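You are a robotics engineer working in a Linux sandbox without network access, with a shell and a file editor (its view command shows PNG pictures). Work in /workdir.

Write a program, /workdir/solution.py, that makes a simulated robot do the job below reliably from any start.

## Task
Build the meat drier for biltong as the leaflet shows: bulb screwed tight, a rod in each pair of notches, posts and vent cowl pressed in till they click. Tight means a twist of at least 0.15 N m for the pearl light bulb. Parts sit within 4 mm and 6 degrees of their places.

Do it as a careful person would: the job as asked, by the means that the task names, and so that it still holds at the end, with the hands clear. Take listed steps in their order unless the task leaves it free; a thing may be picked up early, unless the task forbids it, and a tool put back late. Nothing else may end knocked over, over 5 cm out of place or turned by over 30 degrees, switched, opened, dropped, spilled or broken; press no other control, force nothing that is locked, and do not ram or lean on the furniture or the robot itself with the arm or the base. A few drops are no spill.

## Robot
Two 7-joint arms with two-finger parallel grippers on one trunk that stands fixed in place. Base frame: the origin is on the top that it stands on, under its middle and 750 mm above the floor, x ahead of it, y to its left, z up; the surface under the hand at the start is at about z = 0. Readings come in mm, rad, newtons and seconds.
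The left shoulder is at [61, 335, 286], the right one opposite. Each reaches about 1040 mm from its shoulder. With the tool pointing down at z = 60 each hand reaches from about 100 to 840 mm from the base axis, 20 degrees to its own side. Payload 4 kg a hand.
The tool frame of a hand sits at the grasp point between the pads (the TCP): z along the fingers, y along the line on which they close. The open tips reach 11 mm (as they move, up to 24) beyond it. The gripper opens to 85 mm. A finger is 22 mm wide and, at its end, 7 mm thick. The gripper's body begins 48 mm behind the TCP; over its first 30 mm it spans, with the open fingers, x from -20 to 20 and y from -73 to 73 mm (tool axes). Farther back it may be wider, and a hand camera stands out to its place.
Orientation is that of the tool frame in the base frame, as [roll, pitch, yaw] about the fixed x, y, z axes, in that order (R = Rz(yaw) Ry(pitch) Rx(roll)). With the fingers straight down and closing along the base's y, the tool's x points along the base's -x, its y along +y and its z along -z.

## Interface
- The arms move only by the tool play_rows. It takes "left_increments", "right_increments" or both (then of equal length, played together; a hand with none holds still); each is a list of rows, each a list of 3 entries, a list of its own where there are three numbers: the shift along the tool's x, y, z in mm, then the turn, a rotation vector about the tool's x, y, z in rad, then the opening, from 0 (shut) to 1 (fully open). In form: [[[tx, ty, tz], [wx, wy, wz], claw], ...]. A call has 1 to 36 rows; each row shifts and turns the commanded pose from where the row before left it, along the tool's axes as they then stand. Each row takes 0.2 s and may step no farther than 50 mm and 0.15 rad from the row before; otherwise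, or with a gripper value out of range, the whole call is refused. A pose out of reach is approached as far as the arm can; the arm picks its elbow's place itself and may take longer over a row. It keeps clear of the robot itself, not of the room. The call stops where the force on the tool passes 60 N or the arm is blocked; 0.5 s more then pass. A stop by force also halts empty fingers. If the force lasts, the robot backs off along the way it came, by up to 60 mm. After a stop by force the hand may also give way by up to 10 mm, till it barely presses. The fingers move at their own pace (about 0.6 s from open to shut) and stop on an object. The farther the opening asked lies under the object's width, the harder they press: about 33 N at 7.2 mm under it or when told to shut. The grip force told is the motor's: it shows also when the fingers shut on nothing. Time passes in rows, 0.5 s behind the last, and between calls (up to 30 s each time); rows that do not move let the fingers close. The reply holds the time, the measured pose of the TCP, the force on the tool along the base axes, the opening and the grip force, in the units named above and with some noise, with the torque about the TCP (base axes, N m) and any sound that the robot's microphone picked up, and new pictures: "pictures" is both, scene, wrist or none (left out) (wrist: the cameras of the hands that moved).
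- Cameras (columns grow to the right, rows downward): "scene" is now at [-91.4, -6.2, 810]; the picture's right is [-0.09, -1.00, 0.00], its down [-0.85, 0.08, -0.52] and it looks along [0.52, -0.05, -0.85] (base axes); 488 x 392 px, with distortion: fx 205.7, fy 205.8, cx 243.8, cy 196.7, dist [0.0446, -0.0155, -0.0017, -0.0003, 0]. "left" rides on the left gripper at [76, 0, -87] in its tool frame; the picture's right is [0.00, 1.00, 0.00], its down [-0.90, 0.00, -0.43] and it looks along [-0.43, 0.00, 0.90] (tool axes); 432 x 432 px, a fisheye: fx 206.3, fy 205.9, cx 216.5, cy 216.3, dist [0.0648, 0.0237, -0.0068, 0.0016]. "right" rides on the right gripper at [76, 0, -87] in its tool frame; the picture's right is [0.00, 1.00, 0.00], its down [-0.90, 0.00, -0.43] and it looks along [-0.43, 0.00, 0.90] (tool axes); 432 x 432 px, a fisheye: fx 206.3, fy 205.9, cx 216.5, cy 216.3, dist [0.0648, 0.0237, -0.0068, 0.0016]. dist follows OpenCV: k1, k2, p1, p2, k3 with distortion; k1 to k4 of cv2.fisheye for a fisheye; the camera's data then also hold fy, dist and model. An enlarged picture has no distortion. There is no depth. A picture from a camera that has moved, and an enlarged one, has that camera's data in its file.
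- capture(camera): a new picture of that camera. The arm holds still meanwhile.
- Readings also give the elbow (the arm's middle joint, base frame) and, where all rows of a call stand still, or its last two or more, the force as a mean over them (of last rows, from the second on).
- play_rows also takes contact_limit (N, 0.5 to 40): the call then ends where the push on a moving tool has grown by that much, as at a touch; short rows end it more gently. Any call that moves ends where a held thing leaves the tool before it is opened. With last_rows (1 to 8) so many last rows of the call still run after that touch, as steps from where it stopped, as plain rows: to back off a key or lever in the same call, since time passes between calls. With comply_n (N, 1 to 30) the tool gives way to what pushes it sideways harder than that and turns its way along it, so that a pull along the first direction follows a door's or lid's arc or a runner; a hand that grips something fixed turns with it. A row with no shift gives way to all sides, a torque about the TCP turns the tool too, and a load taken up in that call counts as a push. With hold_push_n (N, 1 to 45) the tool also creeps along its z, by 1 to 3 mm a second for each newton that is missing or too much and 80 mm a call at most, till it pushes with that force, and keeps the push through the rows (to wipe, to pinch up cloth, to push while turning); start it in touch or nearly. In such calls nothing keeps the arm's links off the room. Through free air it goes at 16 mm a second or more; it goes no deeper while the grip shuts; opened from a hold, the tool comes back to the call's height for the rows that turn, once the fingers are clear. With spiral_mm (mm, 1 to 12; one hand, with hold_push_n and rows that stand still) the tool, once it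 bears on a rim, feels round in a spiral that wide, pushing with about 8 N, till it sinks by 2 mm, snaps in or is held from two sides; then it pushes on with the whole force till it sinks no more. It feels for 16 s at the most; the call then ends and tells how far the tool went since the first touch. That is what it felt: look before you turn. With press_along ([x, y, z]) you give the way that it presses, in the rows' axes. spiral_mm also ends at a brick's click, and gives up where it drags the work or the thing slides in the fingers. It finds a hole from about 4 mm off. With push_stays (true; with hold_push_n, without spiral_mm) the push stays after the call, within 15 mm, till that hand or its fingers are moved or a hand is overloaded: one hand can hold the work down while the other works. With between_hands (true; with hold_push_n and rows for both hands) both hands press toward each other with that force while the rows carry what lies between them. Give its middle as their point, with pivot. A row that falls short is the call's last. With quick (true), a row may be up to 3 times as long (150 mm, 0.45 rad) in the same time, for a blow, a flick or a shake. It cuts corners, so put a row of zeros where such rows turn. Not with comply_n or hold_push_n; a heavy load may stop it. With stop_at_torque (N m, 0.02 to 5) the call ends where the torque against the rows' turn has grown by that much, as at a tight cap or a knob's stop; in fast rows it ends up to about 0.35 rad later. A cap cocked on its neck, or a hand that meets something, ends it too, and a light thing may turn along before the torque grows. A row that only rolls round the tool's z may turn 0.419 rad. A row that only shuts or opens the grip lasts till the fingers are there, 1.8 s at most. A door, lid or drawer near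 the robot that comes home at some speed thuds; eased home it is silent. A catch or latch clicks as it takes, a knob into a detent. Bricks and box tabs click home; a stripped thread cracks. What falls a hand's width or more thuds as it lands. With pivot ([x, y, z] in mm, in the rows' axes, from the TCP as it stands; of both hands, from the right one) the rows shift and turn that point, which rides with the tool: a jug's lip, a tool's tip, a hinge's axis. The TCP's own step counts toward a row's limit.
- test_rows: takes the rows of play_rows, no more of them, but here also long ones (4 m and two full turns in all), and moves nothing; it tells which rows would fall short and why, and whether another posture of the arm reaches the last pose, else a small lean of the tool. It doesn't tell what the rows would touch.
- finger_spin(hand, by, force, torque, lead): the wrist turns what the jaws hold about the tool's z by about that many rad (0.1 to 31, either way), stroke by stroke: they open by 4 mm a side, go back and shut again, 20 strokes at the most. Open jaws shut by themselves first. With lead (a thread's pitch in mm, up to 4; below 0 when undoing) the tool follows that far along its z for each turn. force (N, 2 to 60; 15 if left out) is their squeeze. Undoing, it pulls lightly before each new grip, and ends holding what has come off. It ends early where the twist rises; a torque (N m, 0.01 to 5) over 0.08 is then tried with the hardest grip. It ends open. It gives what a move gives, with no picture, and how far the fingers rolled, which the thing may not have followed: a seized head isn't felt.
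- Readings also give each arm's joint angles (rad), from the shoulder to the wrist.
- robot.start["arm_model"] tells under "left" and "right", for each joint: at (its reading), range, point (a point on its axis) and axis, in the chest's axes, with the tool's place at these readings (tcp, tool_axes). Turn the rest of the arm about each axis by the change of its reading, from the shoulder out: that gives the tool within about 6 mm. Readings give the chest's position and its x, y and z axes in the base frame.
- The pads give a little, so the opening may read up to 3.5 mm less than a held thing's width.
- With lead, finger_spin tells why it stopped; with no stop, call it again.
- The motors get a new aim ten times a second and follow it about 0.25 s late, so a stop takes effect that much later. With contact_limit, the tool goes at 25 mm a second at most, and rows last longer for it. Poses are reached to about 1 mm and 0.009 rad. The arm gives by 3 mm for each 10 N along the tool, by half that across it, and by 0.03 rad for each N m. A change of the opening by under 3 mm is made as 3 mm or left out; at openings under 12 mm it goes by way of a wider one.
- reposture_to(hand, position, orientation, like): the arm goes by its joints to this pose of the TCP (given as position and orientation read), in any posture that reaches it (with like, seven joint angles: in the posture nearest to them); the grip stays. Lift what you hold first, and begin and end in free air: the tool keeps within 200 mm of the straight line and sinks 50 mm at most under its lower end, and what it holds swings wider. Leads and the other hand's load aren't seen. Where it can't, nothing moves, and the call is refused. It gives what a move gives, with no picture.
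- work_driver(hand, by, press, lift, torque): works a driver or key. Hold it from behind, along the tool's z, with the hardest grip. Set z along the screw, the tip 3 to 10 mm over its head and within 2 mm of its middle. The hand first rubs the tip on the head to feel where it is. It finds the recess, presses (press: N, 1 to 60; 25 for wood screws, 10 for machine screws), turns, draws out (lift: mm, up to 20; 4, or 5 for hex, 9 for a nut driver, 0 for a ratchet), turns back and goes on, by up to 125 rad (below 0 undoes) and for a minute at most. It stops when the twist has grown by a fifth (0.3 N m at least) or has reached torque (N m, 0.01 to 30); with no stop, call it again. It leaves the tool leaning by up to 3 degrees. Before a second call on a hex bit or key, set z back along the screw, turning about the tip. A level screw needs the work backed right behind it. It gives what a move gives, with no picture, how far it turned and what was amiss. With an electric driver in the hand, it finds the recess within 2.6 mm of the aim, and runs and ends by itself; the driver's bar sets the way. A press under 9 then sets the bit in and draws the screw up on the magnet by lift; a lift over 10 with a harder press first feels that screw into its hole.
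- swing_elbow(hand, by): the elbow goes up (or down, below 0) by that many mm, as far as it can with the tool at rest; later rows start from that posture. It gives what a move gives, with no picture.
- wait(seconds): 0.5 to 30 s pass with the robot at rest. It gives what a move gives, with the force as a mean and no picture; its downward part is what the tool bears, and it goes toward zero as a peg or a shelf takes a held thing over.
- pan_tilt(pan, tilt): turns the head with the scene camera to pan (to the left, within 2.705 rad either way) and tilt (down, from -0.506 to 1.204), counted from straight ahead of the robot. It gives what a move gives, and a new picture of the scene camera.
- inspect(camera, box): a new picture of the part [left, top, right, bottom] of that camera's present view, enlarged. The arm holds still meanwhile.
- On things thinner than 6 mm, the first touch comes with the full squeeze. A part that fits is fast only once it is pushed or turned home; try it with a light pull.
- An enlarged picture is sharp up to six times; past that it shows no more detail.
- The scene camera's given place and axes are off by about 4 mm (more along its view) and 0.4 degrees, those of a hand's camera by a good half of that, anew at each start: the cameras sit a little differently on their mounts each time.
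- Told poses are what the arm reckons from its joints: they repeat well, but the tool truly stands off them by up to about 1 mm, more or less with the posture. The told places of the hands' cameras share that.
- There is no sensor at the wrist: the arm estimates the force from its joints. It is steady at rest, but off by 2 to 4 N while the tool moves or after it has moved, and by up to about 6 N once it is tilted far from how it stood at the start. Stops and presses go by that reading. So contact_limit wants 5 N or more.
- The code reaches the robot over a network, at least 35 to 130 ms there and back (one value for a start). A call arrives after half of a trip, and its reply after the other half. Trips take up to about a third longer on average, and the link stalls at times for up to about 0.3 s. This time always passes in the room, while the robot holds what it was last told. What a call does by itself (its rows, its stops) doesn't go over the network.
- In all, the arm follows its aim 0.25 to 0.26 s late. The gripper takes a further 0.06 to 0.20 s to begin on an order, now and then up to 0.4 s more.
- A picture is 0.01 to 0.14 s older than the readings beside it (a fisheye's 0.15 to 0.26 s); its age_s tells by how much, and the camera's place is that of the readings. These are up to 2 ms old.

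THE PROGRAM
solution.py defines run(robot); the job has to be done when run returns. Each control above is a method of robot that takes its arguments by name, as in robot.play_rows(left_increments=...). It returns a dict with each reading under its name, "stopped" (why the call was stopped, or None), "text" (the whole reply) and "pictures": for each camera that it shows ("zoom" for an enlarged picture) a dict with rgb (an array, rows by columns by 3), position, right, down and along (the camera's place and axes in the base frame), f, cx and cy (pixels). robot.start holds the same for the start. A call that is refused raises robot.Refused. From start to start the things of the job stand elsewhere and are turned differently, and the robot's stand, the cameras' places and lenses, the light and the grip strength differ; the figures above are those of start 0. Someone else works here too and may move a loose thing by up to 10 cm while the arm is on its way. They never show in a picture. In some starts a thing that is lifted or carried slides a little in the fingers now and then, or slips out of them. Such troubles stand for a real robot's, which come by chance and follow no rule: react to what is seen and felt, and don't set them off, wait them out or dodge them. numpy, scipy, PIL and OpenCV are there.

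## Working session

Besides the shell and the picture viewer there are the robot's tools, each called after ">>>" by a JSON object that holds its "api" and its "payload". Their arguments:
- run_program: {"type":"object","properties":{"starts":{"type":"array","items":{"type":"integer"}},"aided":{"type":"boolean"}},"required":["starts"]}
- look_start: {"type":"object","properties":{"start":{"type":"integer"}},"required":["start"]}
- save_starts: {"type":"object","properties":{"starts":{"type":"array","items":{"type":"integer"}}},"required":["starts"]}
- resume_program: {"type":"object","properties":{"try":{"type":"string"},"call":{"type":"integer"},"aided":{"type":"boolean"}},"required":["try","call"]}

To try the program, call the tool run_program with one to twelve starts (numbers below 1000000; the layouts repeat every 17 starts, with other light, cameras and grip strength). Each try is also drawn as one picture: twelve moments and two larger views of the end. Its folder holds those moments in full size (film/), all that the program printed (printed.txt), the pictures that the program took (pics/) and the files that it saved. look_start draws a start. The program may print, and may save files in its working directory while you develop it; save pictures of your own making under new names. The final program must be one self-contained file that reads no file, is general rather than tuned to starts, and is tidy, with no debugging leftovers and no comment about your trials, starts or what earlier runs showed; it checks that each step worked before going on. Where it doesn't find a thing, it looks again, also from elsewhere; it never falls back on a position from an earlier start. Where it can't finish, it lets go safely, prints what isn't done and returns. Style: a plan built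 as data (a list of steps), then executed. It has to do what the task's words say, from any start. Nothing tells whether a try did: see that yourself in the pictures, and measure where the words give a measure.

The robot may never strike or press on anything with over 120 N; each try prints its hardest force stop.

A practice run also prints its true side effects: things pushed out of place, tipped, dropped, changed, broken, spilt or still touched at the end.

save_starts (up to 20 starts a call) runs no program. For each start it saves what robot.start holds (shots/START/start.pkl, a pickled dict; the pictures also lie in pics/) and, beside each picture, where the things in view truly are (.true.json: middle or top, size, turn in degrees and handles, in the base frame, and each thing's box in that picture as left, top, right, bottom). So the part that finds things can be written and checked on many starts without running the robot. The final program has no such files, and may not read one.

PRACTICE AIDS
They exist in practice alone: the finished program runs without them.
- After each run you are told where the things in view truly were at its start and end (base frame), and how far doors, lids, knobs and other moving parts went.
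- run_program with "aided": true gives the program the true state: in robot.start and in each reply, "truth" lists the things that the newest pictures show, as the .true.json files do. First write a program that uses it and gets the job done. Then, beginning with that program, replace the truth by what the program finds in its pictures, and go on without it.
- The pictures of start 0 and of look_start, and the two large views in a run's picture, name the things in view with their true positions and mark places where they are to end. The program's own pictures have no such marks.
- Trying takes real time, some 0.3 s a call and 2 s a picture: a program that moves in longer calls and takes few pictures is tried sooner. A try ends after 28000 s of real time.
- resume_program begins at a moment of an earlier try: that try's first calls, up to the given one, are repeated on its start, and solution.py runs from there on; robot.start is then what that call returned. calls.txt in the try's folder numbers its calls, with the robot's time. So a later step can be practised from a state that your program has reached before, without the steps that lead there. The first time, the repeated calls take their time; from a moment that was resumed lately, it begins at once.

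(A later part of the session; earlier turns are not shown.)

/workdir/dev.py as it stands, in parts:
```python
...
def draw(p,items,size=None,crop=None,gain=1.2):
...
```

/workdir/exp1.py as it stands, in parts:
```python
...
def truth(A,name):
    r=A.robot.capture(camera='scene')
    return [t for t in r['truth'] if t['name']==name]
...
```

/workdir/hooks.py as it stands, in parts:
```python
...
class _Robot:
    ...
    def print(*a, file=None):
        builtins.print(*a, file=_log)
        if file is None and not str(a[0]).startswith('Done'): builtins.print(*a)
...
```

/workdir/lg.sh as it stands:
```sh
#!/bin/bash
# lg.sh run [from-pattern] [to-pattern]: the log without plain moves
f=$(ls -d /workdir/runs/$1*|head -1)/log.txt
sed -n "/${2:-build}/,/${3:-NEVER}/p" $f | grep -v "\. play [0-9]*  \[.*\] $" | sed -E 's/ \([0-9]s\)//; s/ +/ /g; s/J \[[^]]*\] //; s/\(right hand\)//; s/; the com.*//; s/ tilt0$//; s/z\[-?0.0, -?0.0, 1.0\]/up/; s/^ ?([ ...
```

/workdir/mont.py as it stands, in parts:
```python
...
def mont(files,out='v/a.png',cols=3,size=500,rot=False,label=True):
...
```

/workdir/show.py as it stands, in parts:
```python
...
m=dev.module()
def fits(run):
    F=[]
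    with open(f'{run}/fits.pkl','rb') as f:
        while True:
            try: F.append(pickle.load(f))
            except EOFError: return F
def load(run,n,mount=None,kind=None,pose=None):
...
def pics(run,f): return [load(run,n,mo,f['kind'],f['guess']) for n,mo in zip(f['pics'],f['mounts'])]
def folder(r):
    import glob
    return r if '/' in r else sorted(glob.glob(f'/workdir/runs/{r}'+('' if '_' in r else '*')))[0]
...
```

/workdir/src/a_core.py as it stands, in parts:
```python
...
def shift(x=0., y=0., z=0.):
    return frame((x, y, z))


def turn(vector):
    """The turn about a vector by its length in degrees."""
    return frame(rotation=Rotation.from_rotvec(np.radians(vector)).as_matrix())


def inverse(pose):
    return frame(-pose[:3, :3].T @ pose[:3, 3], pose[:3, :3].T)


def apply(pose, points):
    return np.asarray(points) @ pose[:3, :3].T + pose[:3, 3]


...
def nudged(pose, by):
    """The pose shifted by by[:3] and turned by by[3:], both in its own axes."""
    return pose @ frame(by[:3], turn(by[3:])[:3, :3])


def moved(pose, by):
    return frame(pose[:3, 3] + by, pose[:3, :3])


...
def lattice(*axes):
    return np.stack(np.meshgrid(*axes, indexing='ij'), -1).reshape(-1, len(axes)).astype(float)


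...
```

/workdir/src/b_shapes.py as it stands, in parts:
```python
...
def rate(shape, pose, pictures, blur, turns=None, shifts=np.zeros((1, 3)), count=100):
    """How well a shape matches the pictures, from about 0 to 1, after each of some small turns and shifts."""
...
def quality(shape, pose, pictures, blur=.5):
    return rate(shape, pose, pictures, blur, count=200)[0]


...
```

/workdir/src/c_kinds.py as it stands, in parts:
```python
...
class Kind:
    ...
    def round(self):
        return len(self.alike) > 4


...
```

```bash
cd /workdir && ./lg.sh 021_start2 "= 7 " "= 10 " | grep -E "insert h|standing|DONE|TOUCH|SLID|choose|heard|=====" | cut -c1-120;  ./lg.sh 021_start2 "= 10 " "seek" | grep -v "^[0-9]* > "| grep -v "sight_in" | awk '/fit/{k++; if(k>1) next} !/fit/{k=0} {print}' | cut -c1-130; python3 show.py 021_start2 149 150 164 190
```

```text
369 > build ==================== 7 slide in end panel 2 real 415s
373 < choose [0.4, 0.0, 0.0, 0.0]
412 . play 5 {'cl': 9} [-89.5 66.2 205.5] w2.8 F [0, -1, 2] stopped in row 5 : TOUCH
412 < insert height 1.0
418 < standing -0.1
418 < build DONE slide in end panel 2 miss [-0.2 1. -0.1] tilt 0.2
418 > build ==================== 8 slide in clear pane 1 real 470s
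422 < choose [0.9, 0.0, 0.0, 1.0]
460 . play 6 {'cl': 9} [ 1.2 126.4 206.2] w2.8 F [1, 1, 1] stopped in row 6 : TOUCH
460 < insert height 0.5
466 < standing -2.6
466 < build DONE slide in clear pane 1 miss [-1.3 2.3 -2.6] tilt 1.1
466 > build ==================== 9 slide in clear pane 2 real 516s
470 < choose [0.6, 0.0, 0.0, 1.0]
479 < check_grip SLID grip [-20.7 -0.8 167.5] [ 0.1 -2.8 0.3]
483 < check_grip SLID grip [ -0.3 -2.7 174.3] [ 0.7 -0.8 0.3]
492 < check_grip SLID grip [ -1.7 0.1 178.4] [ 0. -0.6 -0.1]
496 < check_grip SLID grip [ 0.3 -1.2 175.1] [ 0.5 0.1 -0.3]
510 . play 6 {'cl': 9} [ -2.3 5.9 218.4] w2.8 F [-2, 0, 3] stopped in row 6 : TOUCH
510 < insert height 0.4
516 < standing 2.3
516 < build DONE slide in clear pane 2 miss [ 0.1 -0.4 2.3] tilt 0.6
516 > build ==================== 10 lay rod 1 in its notches real 571s
520 < fit #274 ROD q0.54 [ 1. -60.5 26.9] z[1.0, -0.0, 0.01] h-71.1 ERR[ 0.6 -0.2 -1.1] tilt15
520 < choose [3.1, 1.0, 26.0, 24.0]
523 < fit #275 ROD q0.45 [ 0.1 -60.7 29.5] z[1.0, 0.0, -0.01] h-88.1 ERR[-0.3 -0.5 1.5] tilt15
528 . play 4 {'cl': 10} [ 0. -65.2 50.8] w18.1 F [0, -1, 3] 
532 < fit #276 ROD q0.53 [ 0.2 -60.6 191.2] z[1.0, 0.01, 0.02] h-94.2 ERR[-0.2 -0.4 0.2] tilt14
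532 < check_grip SLID grip [ 0.6 0.8 22.8] [ 0.4 1.7 -0.8]
535 < fit #279 ROD q0.58 [ -0.5 -54.3 206.8] z[1.0, -0.03, -0.01] h-48.8 ERR[-0.2 1. 1.8] tilt1
535 < check_grip grip [ 0.1 0. 21.7] [ 1.2 1.3 -0.1]
538 < fit #282 ROD q0.57 [ -0.5 -42.7 217.1] z[1.0, -0.03, -0.01] h-297.7 ERR[-0.2 -0.2 1.1] tilt1
538 < check_grip grip [ 0.4 0.1 22. ] [-0.4 1.4 -0.1]
541 < fit #285 ROD q0.54 [ 0.5 -31.9 236.7] z[1.0, -0.04, -0.01] h38.0 ERR[-0.6 0.8 1.7] tilt1
541 < check_grip grip [ 0.3 -0.1 21.8] [0.1 1.3 0.1]
544 < fit #288 ROD q0.50 [ 0.3 -20.2 258.3] z[1.0, -0.04, -0.0] h-285.9 ERR[-0.1 0.4 1.3] tilt1
544 < check_grip grip [ 0. -0.1 22.6] [0.1 1.6 0.1]
547 < fit #291 FRAME q0.53 [-0.4 65.9 41.2] up h-1.1 ERR[ 0.6 0.3 15.2]
550 < check_grip grip [ 0.5 0.1 22.6] [0.5 1.1 0.1]
553 . play 9 {'cl': 7} [ -1.1 36.2 246.2] w7.1 F [1, 1, 2] 
554 . play 3 {'cl': 9} [ -1.8 35.7 241.6] w7.1 F [0, -1, 7] 
554 < insert height -0.1
560 < fit #295 ROD q0.47 [ -0.5 35.4 219.7] z[1.0, -0.02, 0.03] h-157.3 ERR[1.2 0.2 1.7] tilt3
560 < standing -1.4
560 < build DONE lay rod 1 in its notches miss [ 0.3 -0.1 -1.4] tilt 0.2
Done: lay rod 1 in its notches
564 < fit #298 ROD q0.53 [ 0.8 -102.3 27.5] z[1.0, 0.0, 0.0] h-298.4 ERR[ 0.4 0.4 -0.5] tilt15
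564 < choose [0.4, 0.0, 24.0, 24.0]
567 < fit #299 ROD q0.41 [ 1.6 -102. 25.1] z[1.0, -0.0, -0.03] h-297.2 ERR[ 1.2 0.7 -2.9] tilt15
570 . play 5 {'cl': 10} [ 1.6 -101. 37.9] w18.1 F [1, 0, 2] 
574 < fit #300 ROD q0.46 [ 1. -101.3 50.9] z[1.0, 0.0, 0.03] h-239.6 ERR[ 1.3 0.7 -0.1] tilt16
574 < check_grip SLID grip [-0.9 -0.1 10.8] [-0.2 3.7 -0.1]
577 < fit #303 ROD q0.57 [ -5.6 -72.4 198.5] z[1.0, -0.02, -0.02] h22.8 ERR[-0.3 0.6 0.5] tilt19
577 < check_grip grip [-2.2 -0.2 10.4] [-0.4 2.7 0.1]
580 < fit #306 ROD q0.58 [ 0.3 -55.5 217.6] z[1.0, -0.02, -0.02] h11.4 ERR[-0.1 0.5 0.6] tilt18
580 < check_grip grip [-2.2 0.2 10.1] [-0.3 2.6 0.1]
583 < fit #309 ROD q0.56 [ 0.4 -44.3 229.1] z[1.0, -0.02, -0.03] h18.5 ERR[-0. 0.4 0.1] tilt18
583 < check_grip grip [-2.3 -0.3 10. ] [-0.4 2.4 0.1]
586 < fit #312 ROD q0.56 [ -0.2 -32.7 248.3] z[1.0, -0.02, -0.02] h-8.4 ERR[0.1 0. 0.3] tilt18
586 < check_grip grip [-2. -0. 10.5] [ 0.2 2.6 -0. ]
589 < fit #315 ROD q0.55 [ 0.2 -21. 268.2] z[1.0, -0.02, -0.04] h-4.6 ERR[-0.3 1.1 1.2] tilt18
589 < check_grip grip [-2.2 -0.4 9. ] [0.2 1.8 0. ]
592 < fit #318 FRAME q0.60 [-0.4 66.2 40.7] up h-1.1 ERR[ 0.6 0.6 14.7]
595 < check_grip grip [-0.3 0.3 10. ] [-1.1 2.1 -0. ]
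598 . play 9 {'cl': 7} [ -0.2 66.1 233.8] w7.6 F [0, -1, 1] 
599 . play 4 {'cl': 9} [ -0.8 66.2 228.2] w7.6 F [1, 1, 6] 
599 < insert height -0.4
605 < fit #322 ROD q0.43 [ -1.9 66.7 219.9] z[1.0, -0.02, 0.03] h-206.8 ERR[1.2 0.3 1.9] tilt15
605 < standing 2.4
605 < build DONE lay rod 2 in its notches miss [ 1.3 -2.1 2.4] tilt 0.6
Done: lay rod 2 in its notches
609 < fit #325 ROD q0.56 [ 0.9 -144.4 27.3] z[1.0, -0.0, 0.01] h-69.9 ERR[ 1.1 0. -0.7] tilt15
609 < choose [1.9, 1.0, 24.0, 24.0]
612 < fit #326 ROD q0.47 [ 0.5 -144.2 27.8] z[1.0, -0.0, -0.0] h-279.6 ERR[ 0.8 0.1 -0.2] tilt15
615 . play 4 {'cl': 10} [ 0.5 -144. 49.8] w18.1 F [-1, 1, 2] 
619 < fit #327 ROD q0.52 [ 2.7 -144.1 46.5] z[1.0, -0.0, 0.02] h-225.8 ERR[1.6 0.3 0.5] tilt15
619 < check_grip grip [ 1.4 -0.2 21.9] [-0.3 1.3 0.1]
622 < fit #330 ROD q0.60 [ -3. -70.6 182. ] z[1.0, -0.02, 0.0] h-258.9 ERR[1.5 0.3 1. ] tilt16
622 < check_grip grip [ 1.2 0.1 21. ] [-1. 0.5 -0. ]
625 < fit #333 ROD q0.61 [ -4.1 -58.9 196.9] z[1.0, -0.03, -0.0] h-275.4 ERR[0.4 0.7 0.9] tilt16
625 < check_grip grip [-0. -0.2 21.4] [-1.3 0.1 0.2]
628 < fit #336 ROD q0.58 [ -3.9 -47.9 212.6] z[1.0, -0.02, -0.0] h-274.6 ERR[0.6 0.3 0.6] tilt16
628 < check_grip grip [ 0.2 -0.5 21.1] [-1.4 0.1 0.1]
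631 < fit #339 ROD q0.58 [ -4.4 -35.9 227.6] z[1.0, -0.02, 0.0] h-266.3 ERR[0.1 1. 0.6] tilt16
631 < check_grip grip [-0.1 0. 21.2] [-1.7 0.3 -0. ]
634 < fit #342 ROD q0.57 [ -3.8 -25. 258.4] z[1.0, -0.02, -0.01] h-282.3 ERR[ 0. -0.1 1.4] tilt16
634 < check_grip grip [ 0.3 0.2 21.2] [-1.7 -0.2 -0. ]
637 < fit #345 FRAME q0.54 [-0.6 66.6 40.8] up h-1.7 ERR[ 0.4 1. 14.8]
640 < check_grip SLID grip [-0.1 0.4 15.7] [-1.8 -2.8 0. ]
642 . play 9 {'cl': 7} [ -1.2 96.9 240.4] w7.6 F [-1, 0, 5] 
643 . play 4 {'cl': 9} [ -1.3 96.7 239.4] w7.6 F [0, 0, 3] stopped in row 3 : TOUCH
646 < fit #349 FRAME q0.50 [-1.2 68.1 39.6] z[-0.0, 0.0, 0.99] h-2.7 ERR[-0.2 2.5 13.5]
649 < check_grip SLID grip [15.8 0.4 26.8] [-0.9 3.3 -0. ]
651 . play 9 {'cl': 7} [-15.8 101.5 247.1] w8.0 F [0, -1, 3] 
652 . play 3 {'cl': 9} [-15.7 101.7 239. ] w8.0 F [0, 1, 4] 
652 < insert height -3.6
658 < fit #353 ROD q0.11 [ -1.6 98.2 210.8] z[0.99, -0.14, 0.05] h-167.3 ERR[ 1.5 33.3 -7.2] tilt15
```

View /workdir/v/a.png

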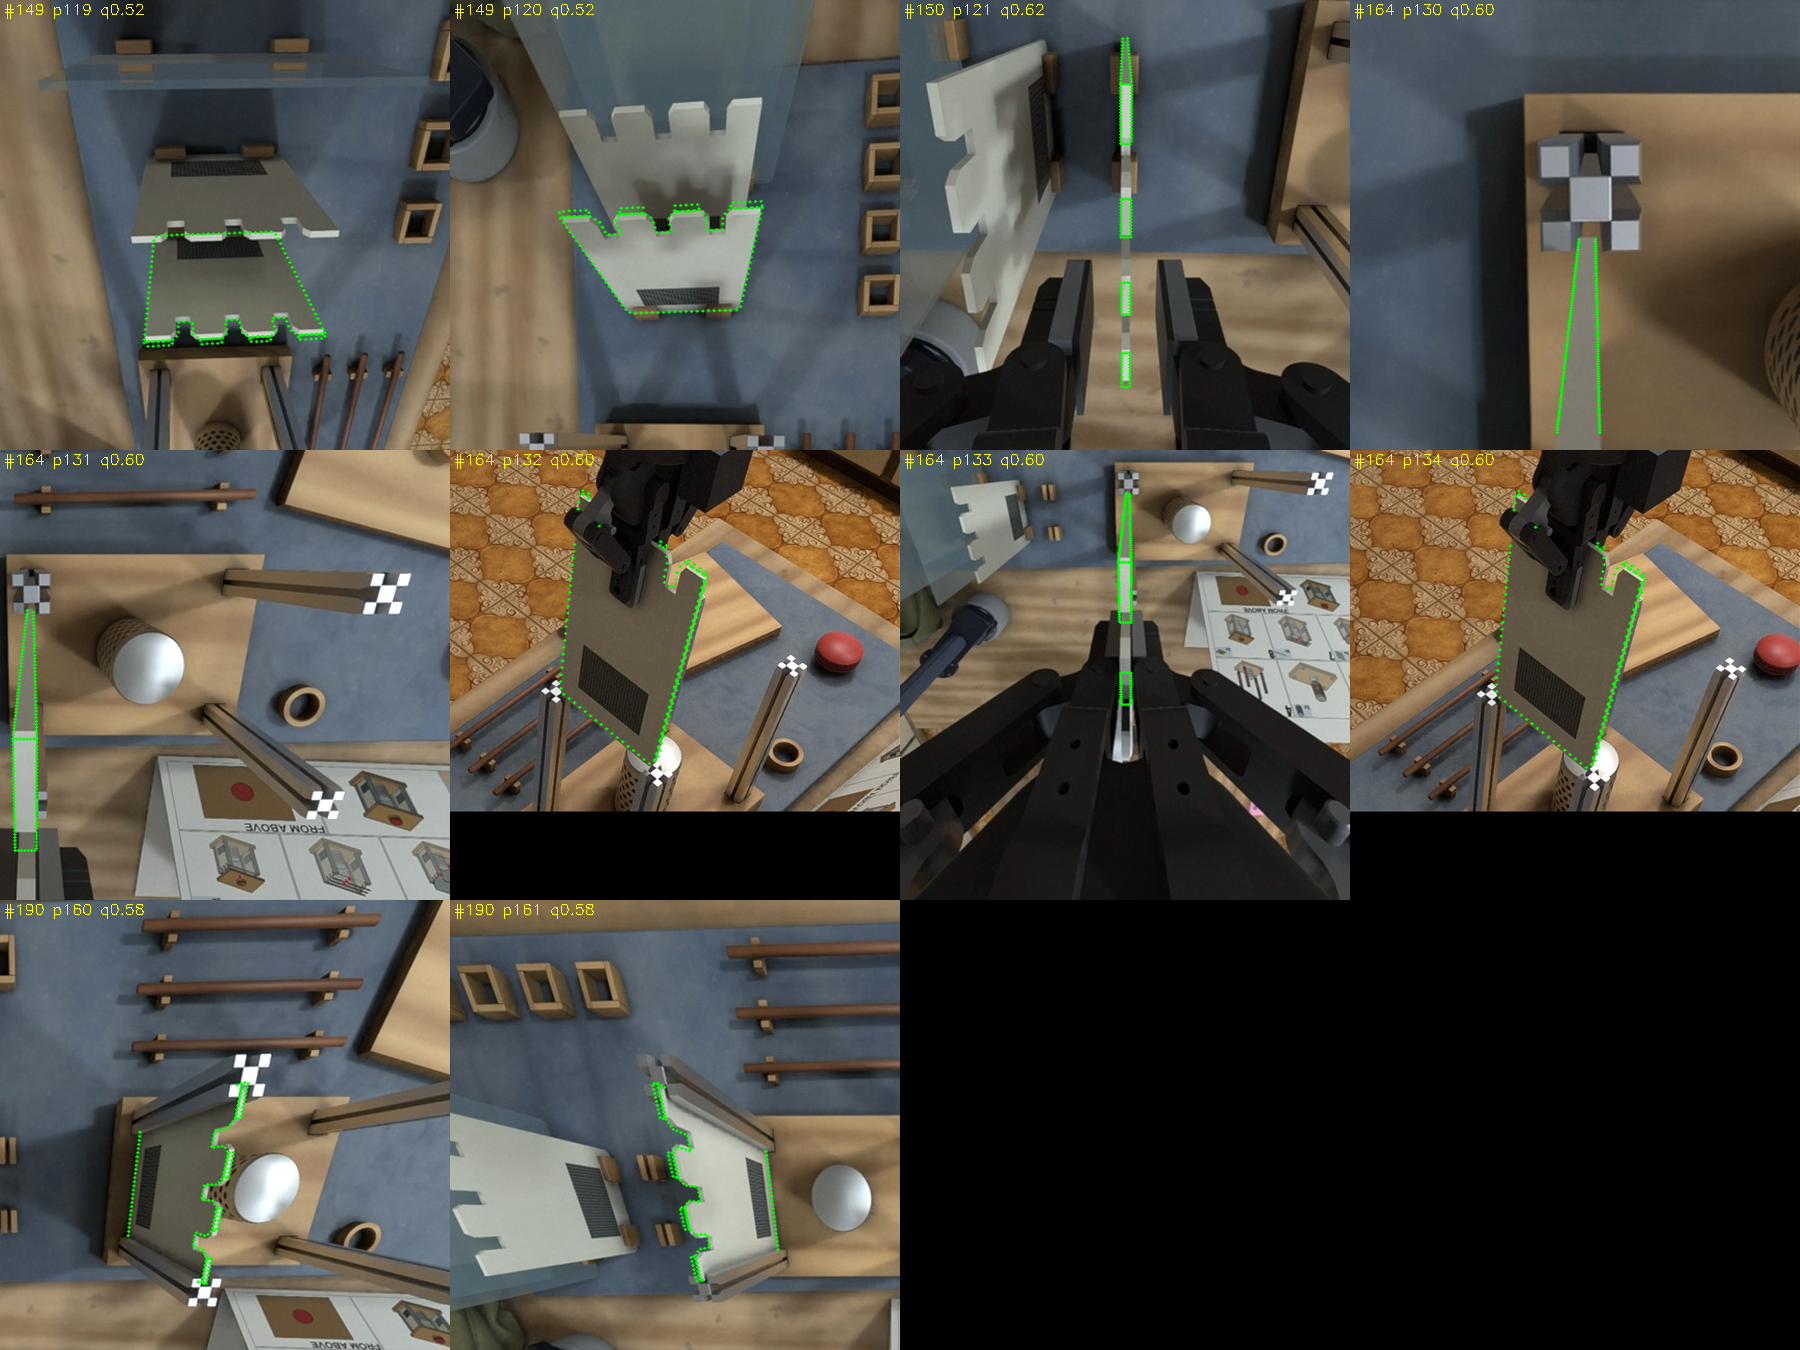

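```bash
cd /workdir && cat > t9.py <<'E'
import show,dev,mont,numpy as np
from show import m
run=show.folder('021_start2'); F=show.fits(run); ims=[]
f=F[164]; P=show.pics(run,f); pose=m.moved(f['pose'],-3.2*m.Z)
for p,pt in ((P[4],(45,0,190)),(P[4],(-45,0,190)),(P[4],(45,0,10)),(P[4],(-45,0,10))):
    ims.append(dev.draw(p,[(m.END_PANEL,pose)],400,crop=(m.apply(pose,pt),30)))
f=F[149]; P=show.pics(run,f); pose=m.moved(f['pose'],-6.5*m.Z+.5*(m.turn(m.Z*135)[:3,0]))
for p in P:
  for pt in ((30,0,190),(-30,0,190)):
    ims.append(dev.draw(p,[(m.END_PANEL,pose)],400,crop=(m.apply(pose,pt),35)))
mont.mont(ims,cols=4,size=400)
for i in (149,150,164,190):
    f=F[i]; P=show.pics(run,f)
    print(i,[[round(m.quality(m.END_PANEL,m.moved(f['pose'],m.Z*dz),[p]),2) for dz in (1,0,-1,-2,-3,-4,-5,-6,-7)] for p in P])
E
python3 t9.py
```

```text
149 [[np.float64(0.32), np.float64(0.49), np.float64(0.49), np.float64(0.46), np.float64(0.39), np.float64(0.37), np.float64(0.44), np.float64(0.48), np.float64(0.49)], [np.float64(0.41), np.float64(0.51), np.float64(0.48), np.float64(0.38), np.float64(0.3), np.float64(0.33), np.float64(0.43), np.float64(0.51), np.float64(0.53)]]
150 [[np.float64(0.59), np.float64(0.62), np.float64(0.62), np.float64(0.62), np.float64(0.61), np.float64(0.59), np.float64(0.59), np.float64(0.57), np.float64(0.56)]]
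164 [[np.float64(0.53), np.float64(0.53), np.float64(0.53), np.float64(0.53), np.float64(0.53), np.float64(0.53), np.float64(0.53), np.float64(0.52), np.float64(0.52)], [np.float64(0.48), np.float64(0.48), np.float64(0.49), np.float64(0.5), np.float64(0.51), np.float64(0.52), np.float64(0.52), np.float64(0.5), np.float64(0.48)], [np.float64(0.57), np.float64(0.61), np.float64(0.45), np.float64(0.4), np.float64(0.34), np.float64(0.31), np.float64(0.28), np.float64(0.36), np.float64(0.35)], [np.float64(0.49), np.float64(0.47), np.float64(0.47), np.float64(0.51), np.float64(0.54), np.float64(0.52), np.float64(0.54), np.float64(0.51), np.float64(0.5)], [np.float64(0.58), np.float64(0.62), np.float64(0.52), np.float64(0.41), np.float64(0.34), np.float64(0.31), np.float64(0.28), np.float64(0.36), np.float64(0.33)]]
190 [[np.float64(0.58), np.float64(0.61), np.float64(0.57), np.float64(0.41), np.float64(0.23), np.float64(0.16), np.float64(0.08), np.float64(0.06), np.float64(0.05)], [np.float64(0.39), np.float64(0.5), np.float64(0.48), np.float64(0.41), np.float64(0.35), np.float64(0.36), np.float64(0.37), np.float64(0.44), np.float64(0.44)]]
```

View /workdir/v/a.png

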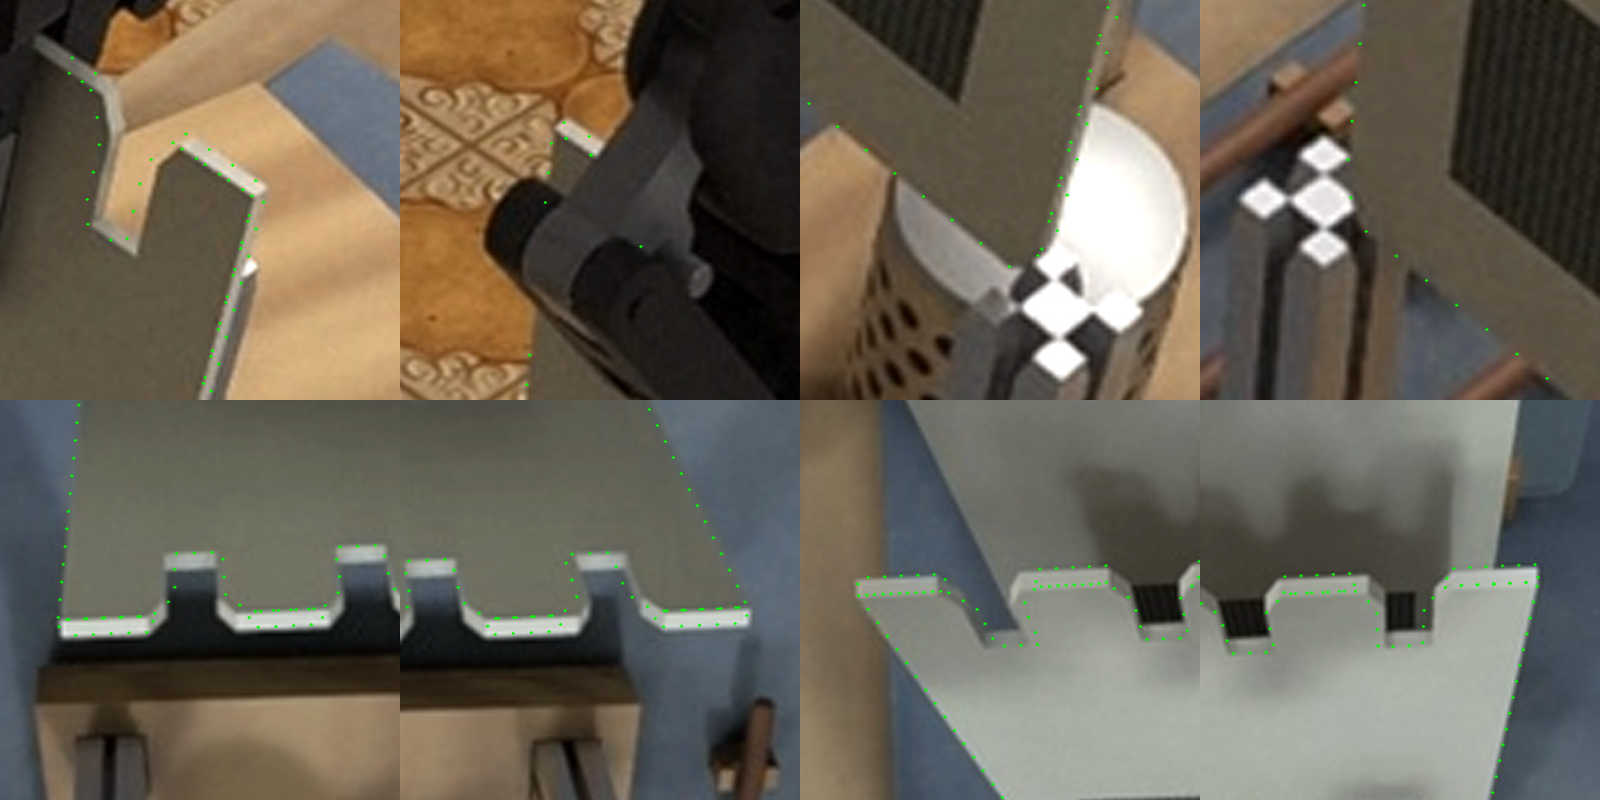

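```bash
cd /workdir && ./lg.sh 021_start5 "= 0 " "= 8 " | grep -E "insert h|standing|DONE|SLID|choose|heard|aside|=====" | cut -c1-100 | head -24;  ./lg.sh 021_start5 "= 8 " "seek" | grep -v "^[0-9]* > "| grep -v "sight_in" | awk '/fit/{k++; if(k>3) next} !/fit/{k=0} {print}' | cut -c1-130 | head -50
```

```text
42 > build ==================== 0 screw in the bulb real 94s
46 < choose [inf, 0.0, 0.0, 0.0]
46 > put_aside 
46 < choose [6.2, 93.0, 11.0, 12.0]
46 < choose [7.9, 95.0, 11.0, 13.0]
46 < choose [7.2, 94.0, 23.0, 0.0]
46 < choose [7.4, 94.0, 23.0, 23.0]
69 < choose [2.7, 8.0, 0.0, 13.0]
95 < insert height 7.9
101 < standing 8.4
101 < choose [0.0, 0.0, 0.0, 13.0]
115 < standing 1.4
115 < build DONE screw in the bulb miss [-0.4 0.4 1.4] tilt 1.0
115 > build ==================== 1 set the guard over the bulb real 181s
119 < choose [1.0, 0.0, 13.0, 5.0]
153 < insert height -0.0
159 < standing -0.2
159 < build DONE set the guard over the bulb miss [-0.1 0.5 -0.2] tilt 0.1
159 > build ==================== 2 press in post 1 real 213s
163 < choose [0.1, 0.0, 0.0, 0.0]
174 < check_grip SLID grip [ 1.2 -0. 171.6] [0.1 0.6 0.6]
185 < insert height 5.8
186 . play 9 {'hold_push_n': 25} [-89.9 5. 195.6] w19.9 F [-5, -2, 24] heard: snap
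192 < standing 0.7
550 < fit #281 PANE q0.52 [341.4 60.2 12.9] z[-0.03, -0.0, 1.0] h-270.0 ERR[ 0.8 -0.6 0.8] tilt2
550 < choose [0.9, 0.0, 0.0, 0.0]
553 < fit #282 PANE q0.53 [340. 59.8 11.5] z[-0.03, 0.02, 1.0] h-269.9 ERR[-0.2 0.8 -0.5] tilt2
556 . play 12 {'cl': 10} [335.8 62.3 176.1] w18.1 F [0, 0, 0] 
560 < fit #283 PANE q0.30 [339.3 49.4 40.2] z[-0.02, 0.05, 1.0] h-270.2 ERR[ 0.2 -7. 0.1] tilt2
560 < fit #284 PANE q0.47 [341.9 53.9 10.8] z[-0.03, 0.0, 1.0] h-270.5 ERR[ 1.9 -7.1 -29.3] tilt2
560 < fit #285 PANE q0.47 [341.1 51.4 6.5] z[-0.03, 0.01, 1.0] h-269.9 ERR[ 1.4 -9.3 -33.6] tilt2
560 < check_grip SLID grip [ 5.4 -1. 194.1] [ 0.2 -0.8 0.5]
563 < fit #286 PANE q0.47 [341.7 52. 38.2] z[-0.03, 0.01, 1.0] h-269.9 ERR[ 1.3 -8. -30.8] tilt2
563 < fit #287 PANE q0.46 [341.9 52.9 39.6] z[-0.03, 0.01, 1.0] h-270.2 ERR[ 1.4 -7.2 -29.4] tilt2
563 < fit #288 PANE q0.47 [341.7 52.1 38.4] z[-0.03, 0.01, 1.0] h-269.9 ERR[ 1.3 -7.9 -30.7] tilt2
563 < check_grip grip [ 7.1 -0.6 195.4] [ 0.1 -0.6 -0.1]
566 < fit #289 PANE q0.53 [301.2 83.8 43.4] z[-0.03, 0.0, 1.0] h-269.7 ERR[ 0.5 -4.7 -25.6] tilt1
566 < fit #290 PANE q0.53 [301.8 84.9 45.8] z[-0.03, 0.0, 1.0] h-270.0 ERR[ 0.9 -3.7 -23.3] tilt1
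566 < fit #291 PANE q0.53 [301.7 84.8 45.5] z[-0.03, 0.0, 1.0] h-270.0 ERR[ 0.9 -3.9 -23.6] tilt1
566 < check_grip SLID grip [ 3.5 0.1 190.5] [ 0. -0.8 -0.4]
570 < fit #292 PANE q0.60 [ 4.1 158.2 51.7] z[0.02, 0.02, 1.0] h0.3 ERR[ -0.9 -1.3 -23.3]
570 < fit #293 PANE q0.69 [ 11.4 161.7 65.4] z[-0.02, -0.0, 1.0] h0.4 ERR[ 3.1 0.6 -9.6]
570 < fit #294 PANE q0.52 [ 6.5 159.3 21.8] z[0.0, 0.01, 1.0] h0.2 ERR[ -0.2 -1. -53.2]
570 < check_grip SLID grip [ -5.7 0.5 174.7] [-0.1 -1.7 -0.1]
574 < fit #295 PANE q0.55 [ 0.1 160.9 253.7] z[0.01, -0.08, 1.0] h0.2 ERR[ 1.6 0.9 -5.7] tilt5
574 < fit #296 PANE q0.55 [ 3.5 162.5 257.4] z[-0.01, -0.09, 1.0] h0.3 ERR[ 3.4 1.4 -2. ] tilt5
574 < fit #297 PANE q0.55 [ -2.5 158.7 247.4] z[-0.01, -0.09, 1.0] h0.8 ERR[ -2.5 -2.1 -12. ] tilt5
574 < check_grip SLID grip [ -4.4 0.4 170. ] [ 0.1 -1.4 0.1]
578 < fit #298 FRAME q0.46 [ 2.6 67. 40. ] up h0.8 ERR[ 2.1 1.4 14. ]
581 < fit #299 PANE q0.55 [ -2.7 126.7 250.6] z[0.05, 0.0, 1.0] h0.7 ERR[ 2. -0.2 1.5]
581 < fit #300 PANE q0.55 [ 3.7 126.6 241.3] z[-0.0, 0.02, 1.0] h0.5 ERR[ 3.9 1.1 -7.8]
581 < check_grip SLID grip [ 0.5 0.4 163.5] [-0.1 1.3 0. ]
583 . play 9 {'cl': 7} [ -1.1 128. 400.5] w2.7 F [1, 0, 0] stopped in row 5 : TOUCH
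586 < fit #302 FRAME q0.41 [ 6.5 69. 38.9] up h2.4 ERR[ 6.1 3.4 12.9]
589 < fit #303 PANE q0.52 [ 5.7 131.1 244.5] z[-0.02, -0.02, 1.0] h1.4 ERR[3. 0.9 0.5] tilt3
589 < fit #304 PANE q0.51 [ 7.7 127.4 238.3] z[0.04, 0.0, 1.0] h1.0 ERR[10.7 -1.1 -5.8] tilt3
589 < check_grip SLID grip [ -1.1 3.5 164.5] [-1. 0.8 0.2]
591 . play 9 {'cl': 7} [ 5.7 130. 401.4] w2.7 F [1, 1, 0] stopped in row 5 : TOUCH
594 < fit #306 FRAME q0.15 [ 7.2 76.1 38.9] up h5.2 ERR[ 6.8 10.5 12.8]
596 < fit #307 PANE q0.55 [ 7.8 130.8 246.7] z[0.04, 0.01, 1.0] h4.5 ERR[4.7 1.3 2.6] tilt2
596 < fit #308 PANE q0.51 [ 8.7 130.9 245.6] z[0.04, 0.0, 1.0] h4.4 ERR[6.2 1.3 1.5] tilt2
596 < check_grip SLID grip [ 1.3 3.6 161.6] [-1.2 3.1 0.3]
599 . play 9 {'cl': 7} [ -0.6 130.3 397.2] w2.7 F [1, 1, 0] stopped in row 5 : TOUCH
slide in clear pane 1: the pane does not go in
601 . play 36 {'cl': 7} [ 0.6 130.4 397.4] w2.7 F [0, 1, -1] stopped in row 4 : TOUCH
607 < fit #310 PANE q0.28 [ 6.2 133.4 231.3] z[-0.04, 0.08, 1.0] h1.6 ERR[14.7 9.6 42.9] tilt45
607 < choose [0.4, 0.0, 0.0, 0.0]
610 < fit #311 PANE q0.33 [ 7.7 132.6 231.7] z[-0.03, 0.09, 1.0] h2.4 ERR[16.9 9.2 43.2] tilt45
614 . play 12 {'cl': 10} [ 2. 149.1 423.5] w18.1 F [0, 1, 0] stopped in row 9 : TOUCH
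slide in clear pane 1: the fingers met something on their way to the pane
616 . play 6 {'cl': 15} [ -2.1 160.9 552.8] w18.1 F [2, 1, 0] 
620 < fit #312 PANE q0.26 [ 16.5 139.2 225.7] z[0.01, 0.1, 1.0] h-2.1 ERR[-95.6 1.1 213.2] tilt5
620 < choose [0.4, 0.0, 0.0, 0.0]
623 < fit #313 PANE q0.44 [ 19.7 142.2 225.5] z[0.04, 0.12, 0.99] h-1.0 ERR[-90. 6.3 212.7] tilt5
```

```bash
cd /workdir && python3 - <<'E'
import show,dev,mont,cv2
from show import m
run=show.folder('021_start5'); F=show.fits(run); ims=[]
for i in (281,282,284,293,299):
    f=F[i]
    for p in show.pics(run,f)[-4 if i==299 else 0:]:
        ims.append(dev.draw(p,[],450)); cv2.putText(ims[-1],f"#{i} p{p.number}",(3,14),0,.5,(0,255,255))
mont.mont(ims,cols=4,size=450)
E
```

```text
(no output)
```

View /workdir/v/a.png

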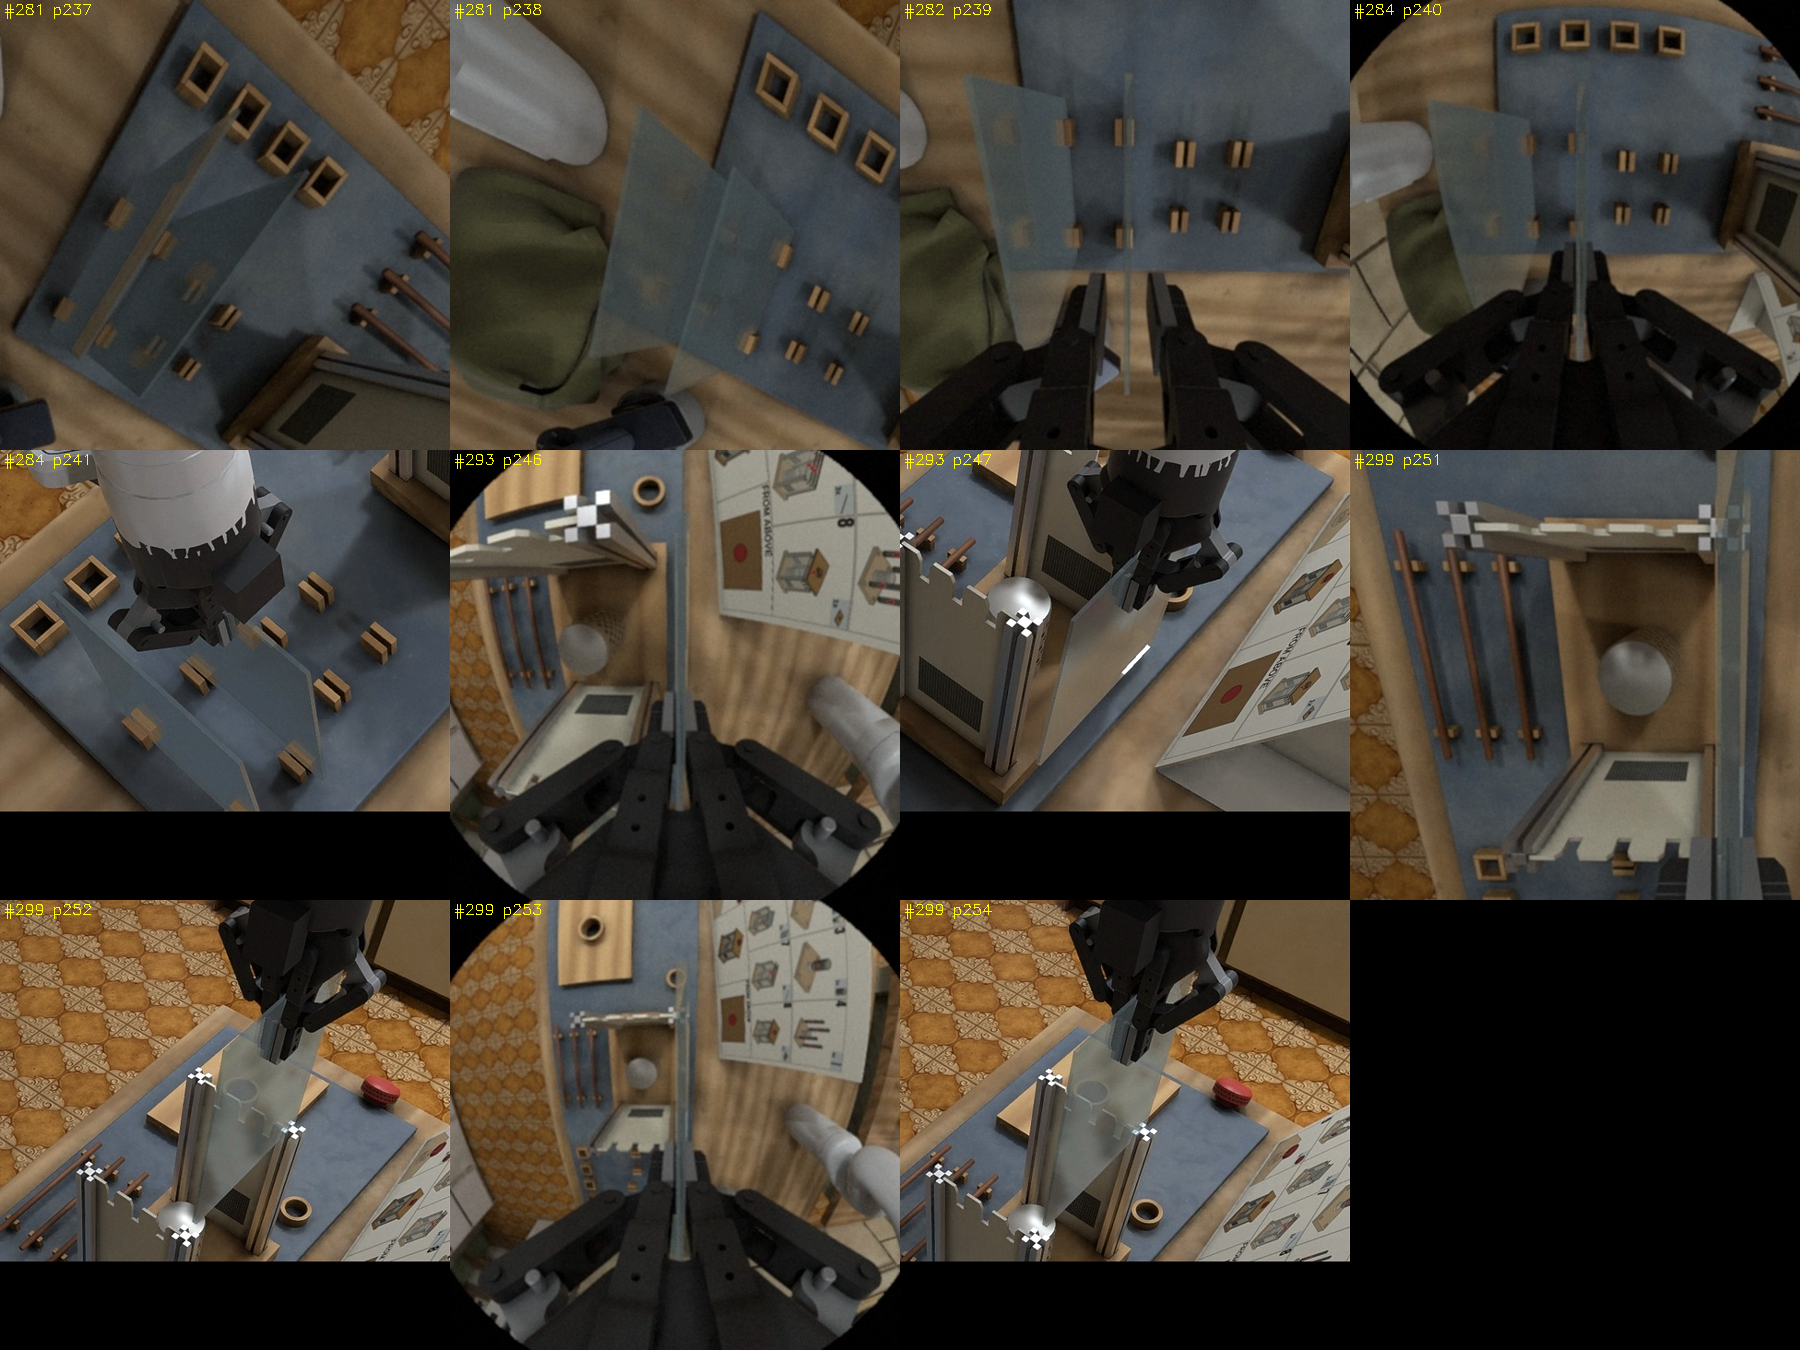

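```bash
cd /workdir && cat > t10.py <<'E'
import show,dev,mont,numpy as np
from show import m
np.set_printoptions(precision=1,suppress=True,linewidth=200)
NAMES={'pane':'clear side pane','end panel':'end panel','rod':'hanging rod','post':'corner post'}
for rn in ('021_start5','021_start2'):
  run=show.folder(rn); F=show.fits(run); last=None
  for i,f in enumerate(F):
    if f['kind']!='pane' or f['pivot'] is None or f['call']==last or f['call']>585: continue
    last=f['call']; P=show.pics(run,f)[-2:]; tool=P[0].tool
    c=min((np.array(t['centre']) for t in P[1].truth[NAMES[f['kind']]]),key=lambda c:np.linalg.norm(c-m.apply(tool,(0,0,66))))
    cl=m.apply(m.inverse(tool),c); pose=tool@m.shift(*cl)@m.turn(m.Y*180)@m.shift(0,0,-99)
    G=m.lattice(np.arange(-10,10.1,1),np.arange(-8,36,1.),np.arange(-6,6.1,.5)); piv=tool@m.shift(0,0,8)
    T=np.array([m.nudged(piv,np.r_[g[0],0,g[1],0,g[2],0])@m.inverse(piv) for g in G]); out=[]; S=[]
    for p in P:
        s=np.concatenate([m.rate(m.PANE,pose,[p],.5,T[k:k+3000,:3,:3],T[k:k+3000,:3,3],120) for k in range(0,len(T),3000)]); S.append(s)
        near=(abs(G)<=(1,2,.5)).all(1); far=~(abs(G)<=(4,6,2)).all(1)
        out.append(f"true {s[near].max():.2f} far {s[far].max():.2f} {G[far][s[far].argmax()]} best {G[s.argmax()]}")
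    print(rn[-1],i,cl,' | '.join(out))
E
python3 t10.py
```

```text
5 283 [ 0.2  0.5 65.7] true 0.36 far 0.42 [-10.   6.   6.] best [-10.   6.   6.] | true 0.05 far 0.51 [ 9.  35.  -0.5] best [ 9.  35.  -0.5]
5 286 [ 0.7 -0.  65.4] true 0.35 far 0.41 [-10.   6.   5.] best [-10.   6.   5.] | true 0.03 far 0.54 [ 8.  32.  -0.5] best [ 8.  32.  -0.5]
5 289 [ 0.7 -0.1 65.7] true 0.39 far 0.47 [-10.   6.   4.] best [-10.   6.   4.] | true 0.20 far 0.66 [ 4.  24.  -0.5] best [ 4.  24.  -0.5]
5 292 [ 0.4 -0.2 66.2] true 0.59 far 0.61 [-10.    1.   -2.5] best [-10.    1.   -2.5] | true 0.53 far 0.69 [ 0.  12.  -1.5] best [ 0.  12.  -1.5]
5 295 [-0.1  0.1 65.4] true 0.57 far 0.59 [-10.   3.   2.] best [-10.   3.   2.] | true 0.44 far 0.48 [ 0.  7. -2.] best [-1.  6. -1.]
5 299 [ 0.2  0.5 66. ] true 0.61 far 0.67 [-8. 11.  3.] best [-8. 11.  3.] | true 0.48 far 0.48 [ 0.  7. -2.] best [ 0.  6. -2.]
2 222 [ 1.2 -0.2 66.5] true 0.51 far 0.55 [-10.   8.   5.] best [-10.   8.   5.] | true 0.54 far 0.46 [ 2.   2.  -2.5] best [-1.  0.  0.]
2 225 [ 0.6 -0.7 66.9] true 0.46 far 0.67 [-10.   21.    4.5] best [-10.   21.    4.5] | true 0.63 far 0.53 [ 1.   1.  -2.5] best [-1. -2.  0.]
2 228 [-0.3  0.4 65.8] true 0.66 far 0.66 [1. 0. 3.] best [1. 0. 3.] | true 0.75 far 0.59 [ 4.   0.  -2.5] best [0. 1. 0.]
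2 231 [-0.1  0.2 66.7] true 0.66 far 0.67 [4.  9.  5.5] best [4.  9.  5.5] | true 0.66 far 0.54 [ 1. -7.  0.] best [0. 0. 0.]
2 234 [-0.9  0.2 66.5] true 0.66 far 0.67 [4.  2.  5.5] best [4.  2.  5.5] | true 0.68 far 0.54 [ 1.  -7.  -0.5] best [ 1.   0.  -0.5]
2 237 [ 0.4  0.5 66.8] true 0.57 far 0.58 [ 0.  -1.   2.5] best [-1.  -2.   1.5] | true 0.53 far 0.47 [-2.   1.   2.5] best [ 1.   0.  -0.5]
2 241 [-0.8 -0.1 66. ] true 0.70 far 0.72 [5. 9. 6.] best [5. 9. 6.] | true 0.57 far 0.52 [ 5.   0.  -0.5] best [0. 1. 0.]
2 249 [-0.2 -0.7 72.9] true 0.41 far 0.52 [-10.  20.   5.] best [-10.  20.   5.] | true 0.00 far 0.00 [-10.  -8.  -6.] best [-10.  -8.  -6.]
2 252 [-0.5  0.1 79.8] true 0.56 far 0.57 [3.  3.  5.5] best [3.  3.  5.5] | true 0.46 far 0.38 [ 1.  -7.  -0.5] best [ 1.   0.  -0.5]
2 255 [-1.1  0.6 79.9] true 0.49 far 0.57 [-10.  35.  -3.] best [-10.  35.  -3.] | true 0.52 far 0.42 [ 3.  -1.  -2.5] best [ 1.   0.  -0.5]
2 258 [-1.6  0.7 79.4] true 0.57 far 0.59 [ 0.  -6.  -3.5] best [ 0.  -6.  -3.5] | true 0.52 far 0.44 [ 3.  -5.  -2.5] best [ 1.   1.  -0.5]
2 261 [-1.2  0.8 79.1] true 0.54 far 0.57 [ 2.  -8.   5.5] best [ 2.  -8.   5.5] | true 0.50 far 0.40 [ 3.  -1.  -2.5] best [ 1.  1. -1.]
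2 264 [-1.1  0.2 79.9] true 0.60 far 0.62 [3. 4. 4.] best [3. 4. 4.] | true 0.50 far 0.45 [ 5.  -3.  -2.5] best [ 1.  -1.   0.5]
2 268 [-1.4  0.2 79.2] true 0.59 far 0.63 [-6. 13.  6.] best [-6. 13.  6.] | true 0.43 far 0.37 [ 4.  -7.  -1.5] best [ 3. -2. -1.]
```

```bash
cd /workdir && grep -h sight_in runs/021_start5/log.txt | awk '{$2="";print}' | head -22; python3 - <<'E'
import show,dev,mont,cv2,numpy as np
from show import m
run=show.folder('021_start5')
for n in (26,27,241,247): p=show.load(run,n); print(n,p.told[:3].round(3).tolist(),p.data['f'],p.data['cx'],p.data.get('dist'))
E
```

```text
41  < sight_in [-1.2, 3.4, -3.5, 0.2, -0.0, 0.3] q0.83 (0s)
42  < sight_in [-0.6, 2.8, -2.3, 0.2, -0.1, 0.2] q0.91 (0s)
91  < sight_in [2.2, 5.8, -2.2, 0.3, -0.3, 0.3] q0.83 (0s)
145  < sight_in [2.0, 4.2, -2.7, 0.3, -0.3, 0.3] q0.87 (0s)
181  < sight_in [2.3, 1.0, -2.2, 0.1, -0.3, 0.3] q0.84 (0s)
212  < sight_in [1.5, 1.7, -2.8, 0.1, -0.2, 0.1] q0.82 (0s)
244  < sight_in [2.0, 2.4, -2.8, 0.2, -0.3, 0.1] q0.78 (0s)
277  < sight_in [2.7, 2.1, -3.4, 0.2, -0.3, 0.2] q0.74 (0s)
317  < sight_in [2.4, 1.4, -2.4, 0.1, -0.3, 0.2] q0.47 (0s)
340  < sight_in [3.6, 0.2, -2.7, -0.0, -0.4, 0.1] q0.45 (0s)
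352  < sight_in [3.7, 0.0, -2.0, 0.0, -0.4, 0.2] q0.47 (0s)
363  < sight_in [2.9, 2.3, -4.5, 0.1, -0.4, 0.1] q0.48 (0s)
399  < sight_in [3.8, 4.2, -2.5, 0.3, -0.4, 0.2] q0.46 (0s)
422  < sight_in [4.7, 3.4, -1.0, 0.2, -0.4, 0.1] q0.50 (0s)
433  < sight_in [6.2, 2.6, -4.3, 0.2, -0.6, 0.1] q0.45 (0s)
444  < sight_in [5.5, 2.0, -4.3, 0.1, -0.6, 0.3] q0.45 (0s)
500  < sight_in [5.4, 2.4, -3.6, 0.2, -0.5, 0.2] q0.41 (0s)
511  < sight_in [4.7, 3.1, -2.1, 0.2, -0.5, 0.1] q0.35 (0s)
534  < sight_in [1.8, 10.8, -7.8, 0.2, -0.5, 0.1] q-0.06 (0s)
579  < sight_in [1.8, 10.8, -7.8, 0.2, -0.5, 0.1] q0.06 (0s)
587  < sight_in [1.8, 10.8, -7.8, 0.2, -0.5, 0.1] q-0.00 (0s)
26 [[0.707, -0.634, -0.312, 572.4], [-0.697, -0.552, -0.458, -266.4], [0.118, 0.542, -0.832, 265.3]] 726.8 106.5 None
27 [[0.705, -0.645, -0.294, 565.4], [-0.671, -0.741, 0.017, -436.2], [-0.229, 0.185, -0.956, 266.6]] 670.9 213.9 None
241 [[-0.062, -0.874, 0.481, -94.2], [-0.998, 0.054, -0.03, -4.0], [0.0, -0.482, -0.876, 806.9]] 1141.3 438.1 None
247 [[-0.062, -0.874, 0.481, -94.2], [-0.998, 0.054, -0.03, -4.0], [0.0, -0.482, -0.876, 806.9]] 1086.7 -3.9 None
```

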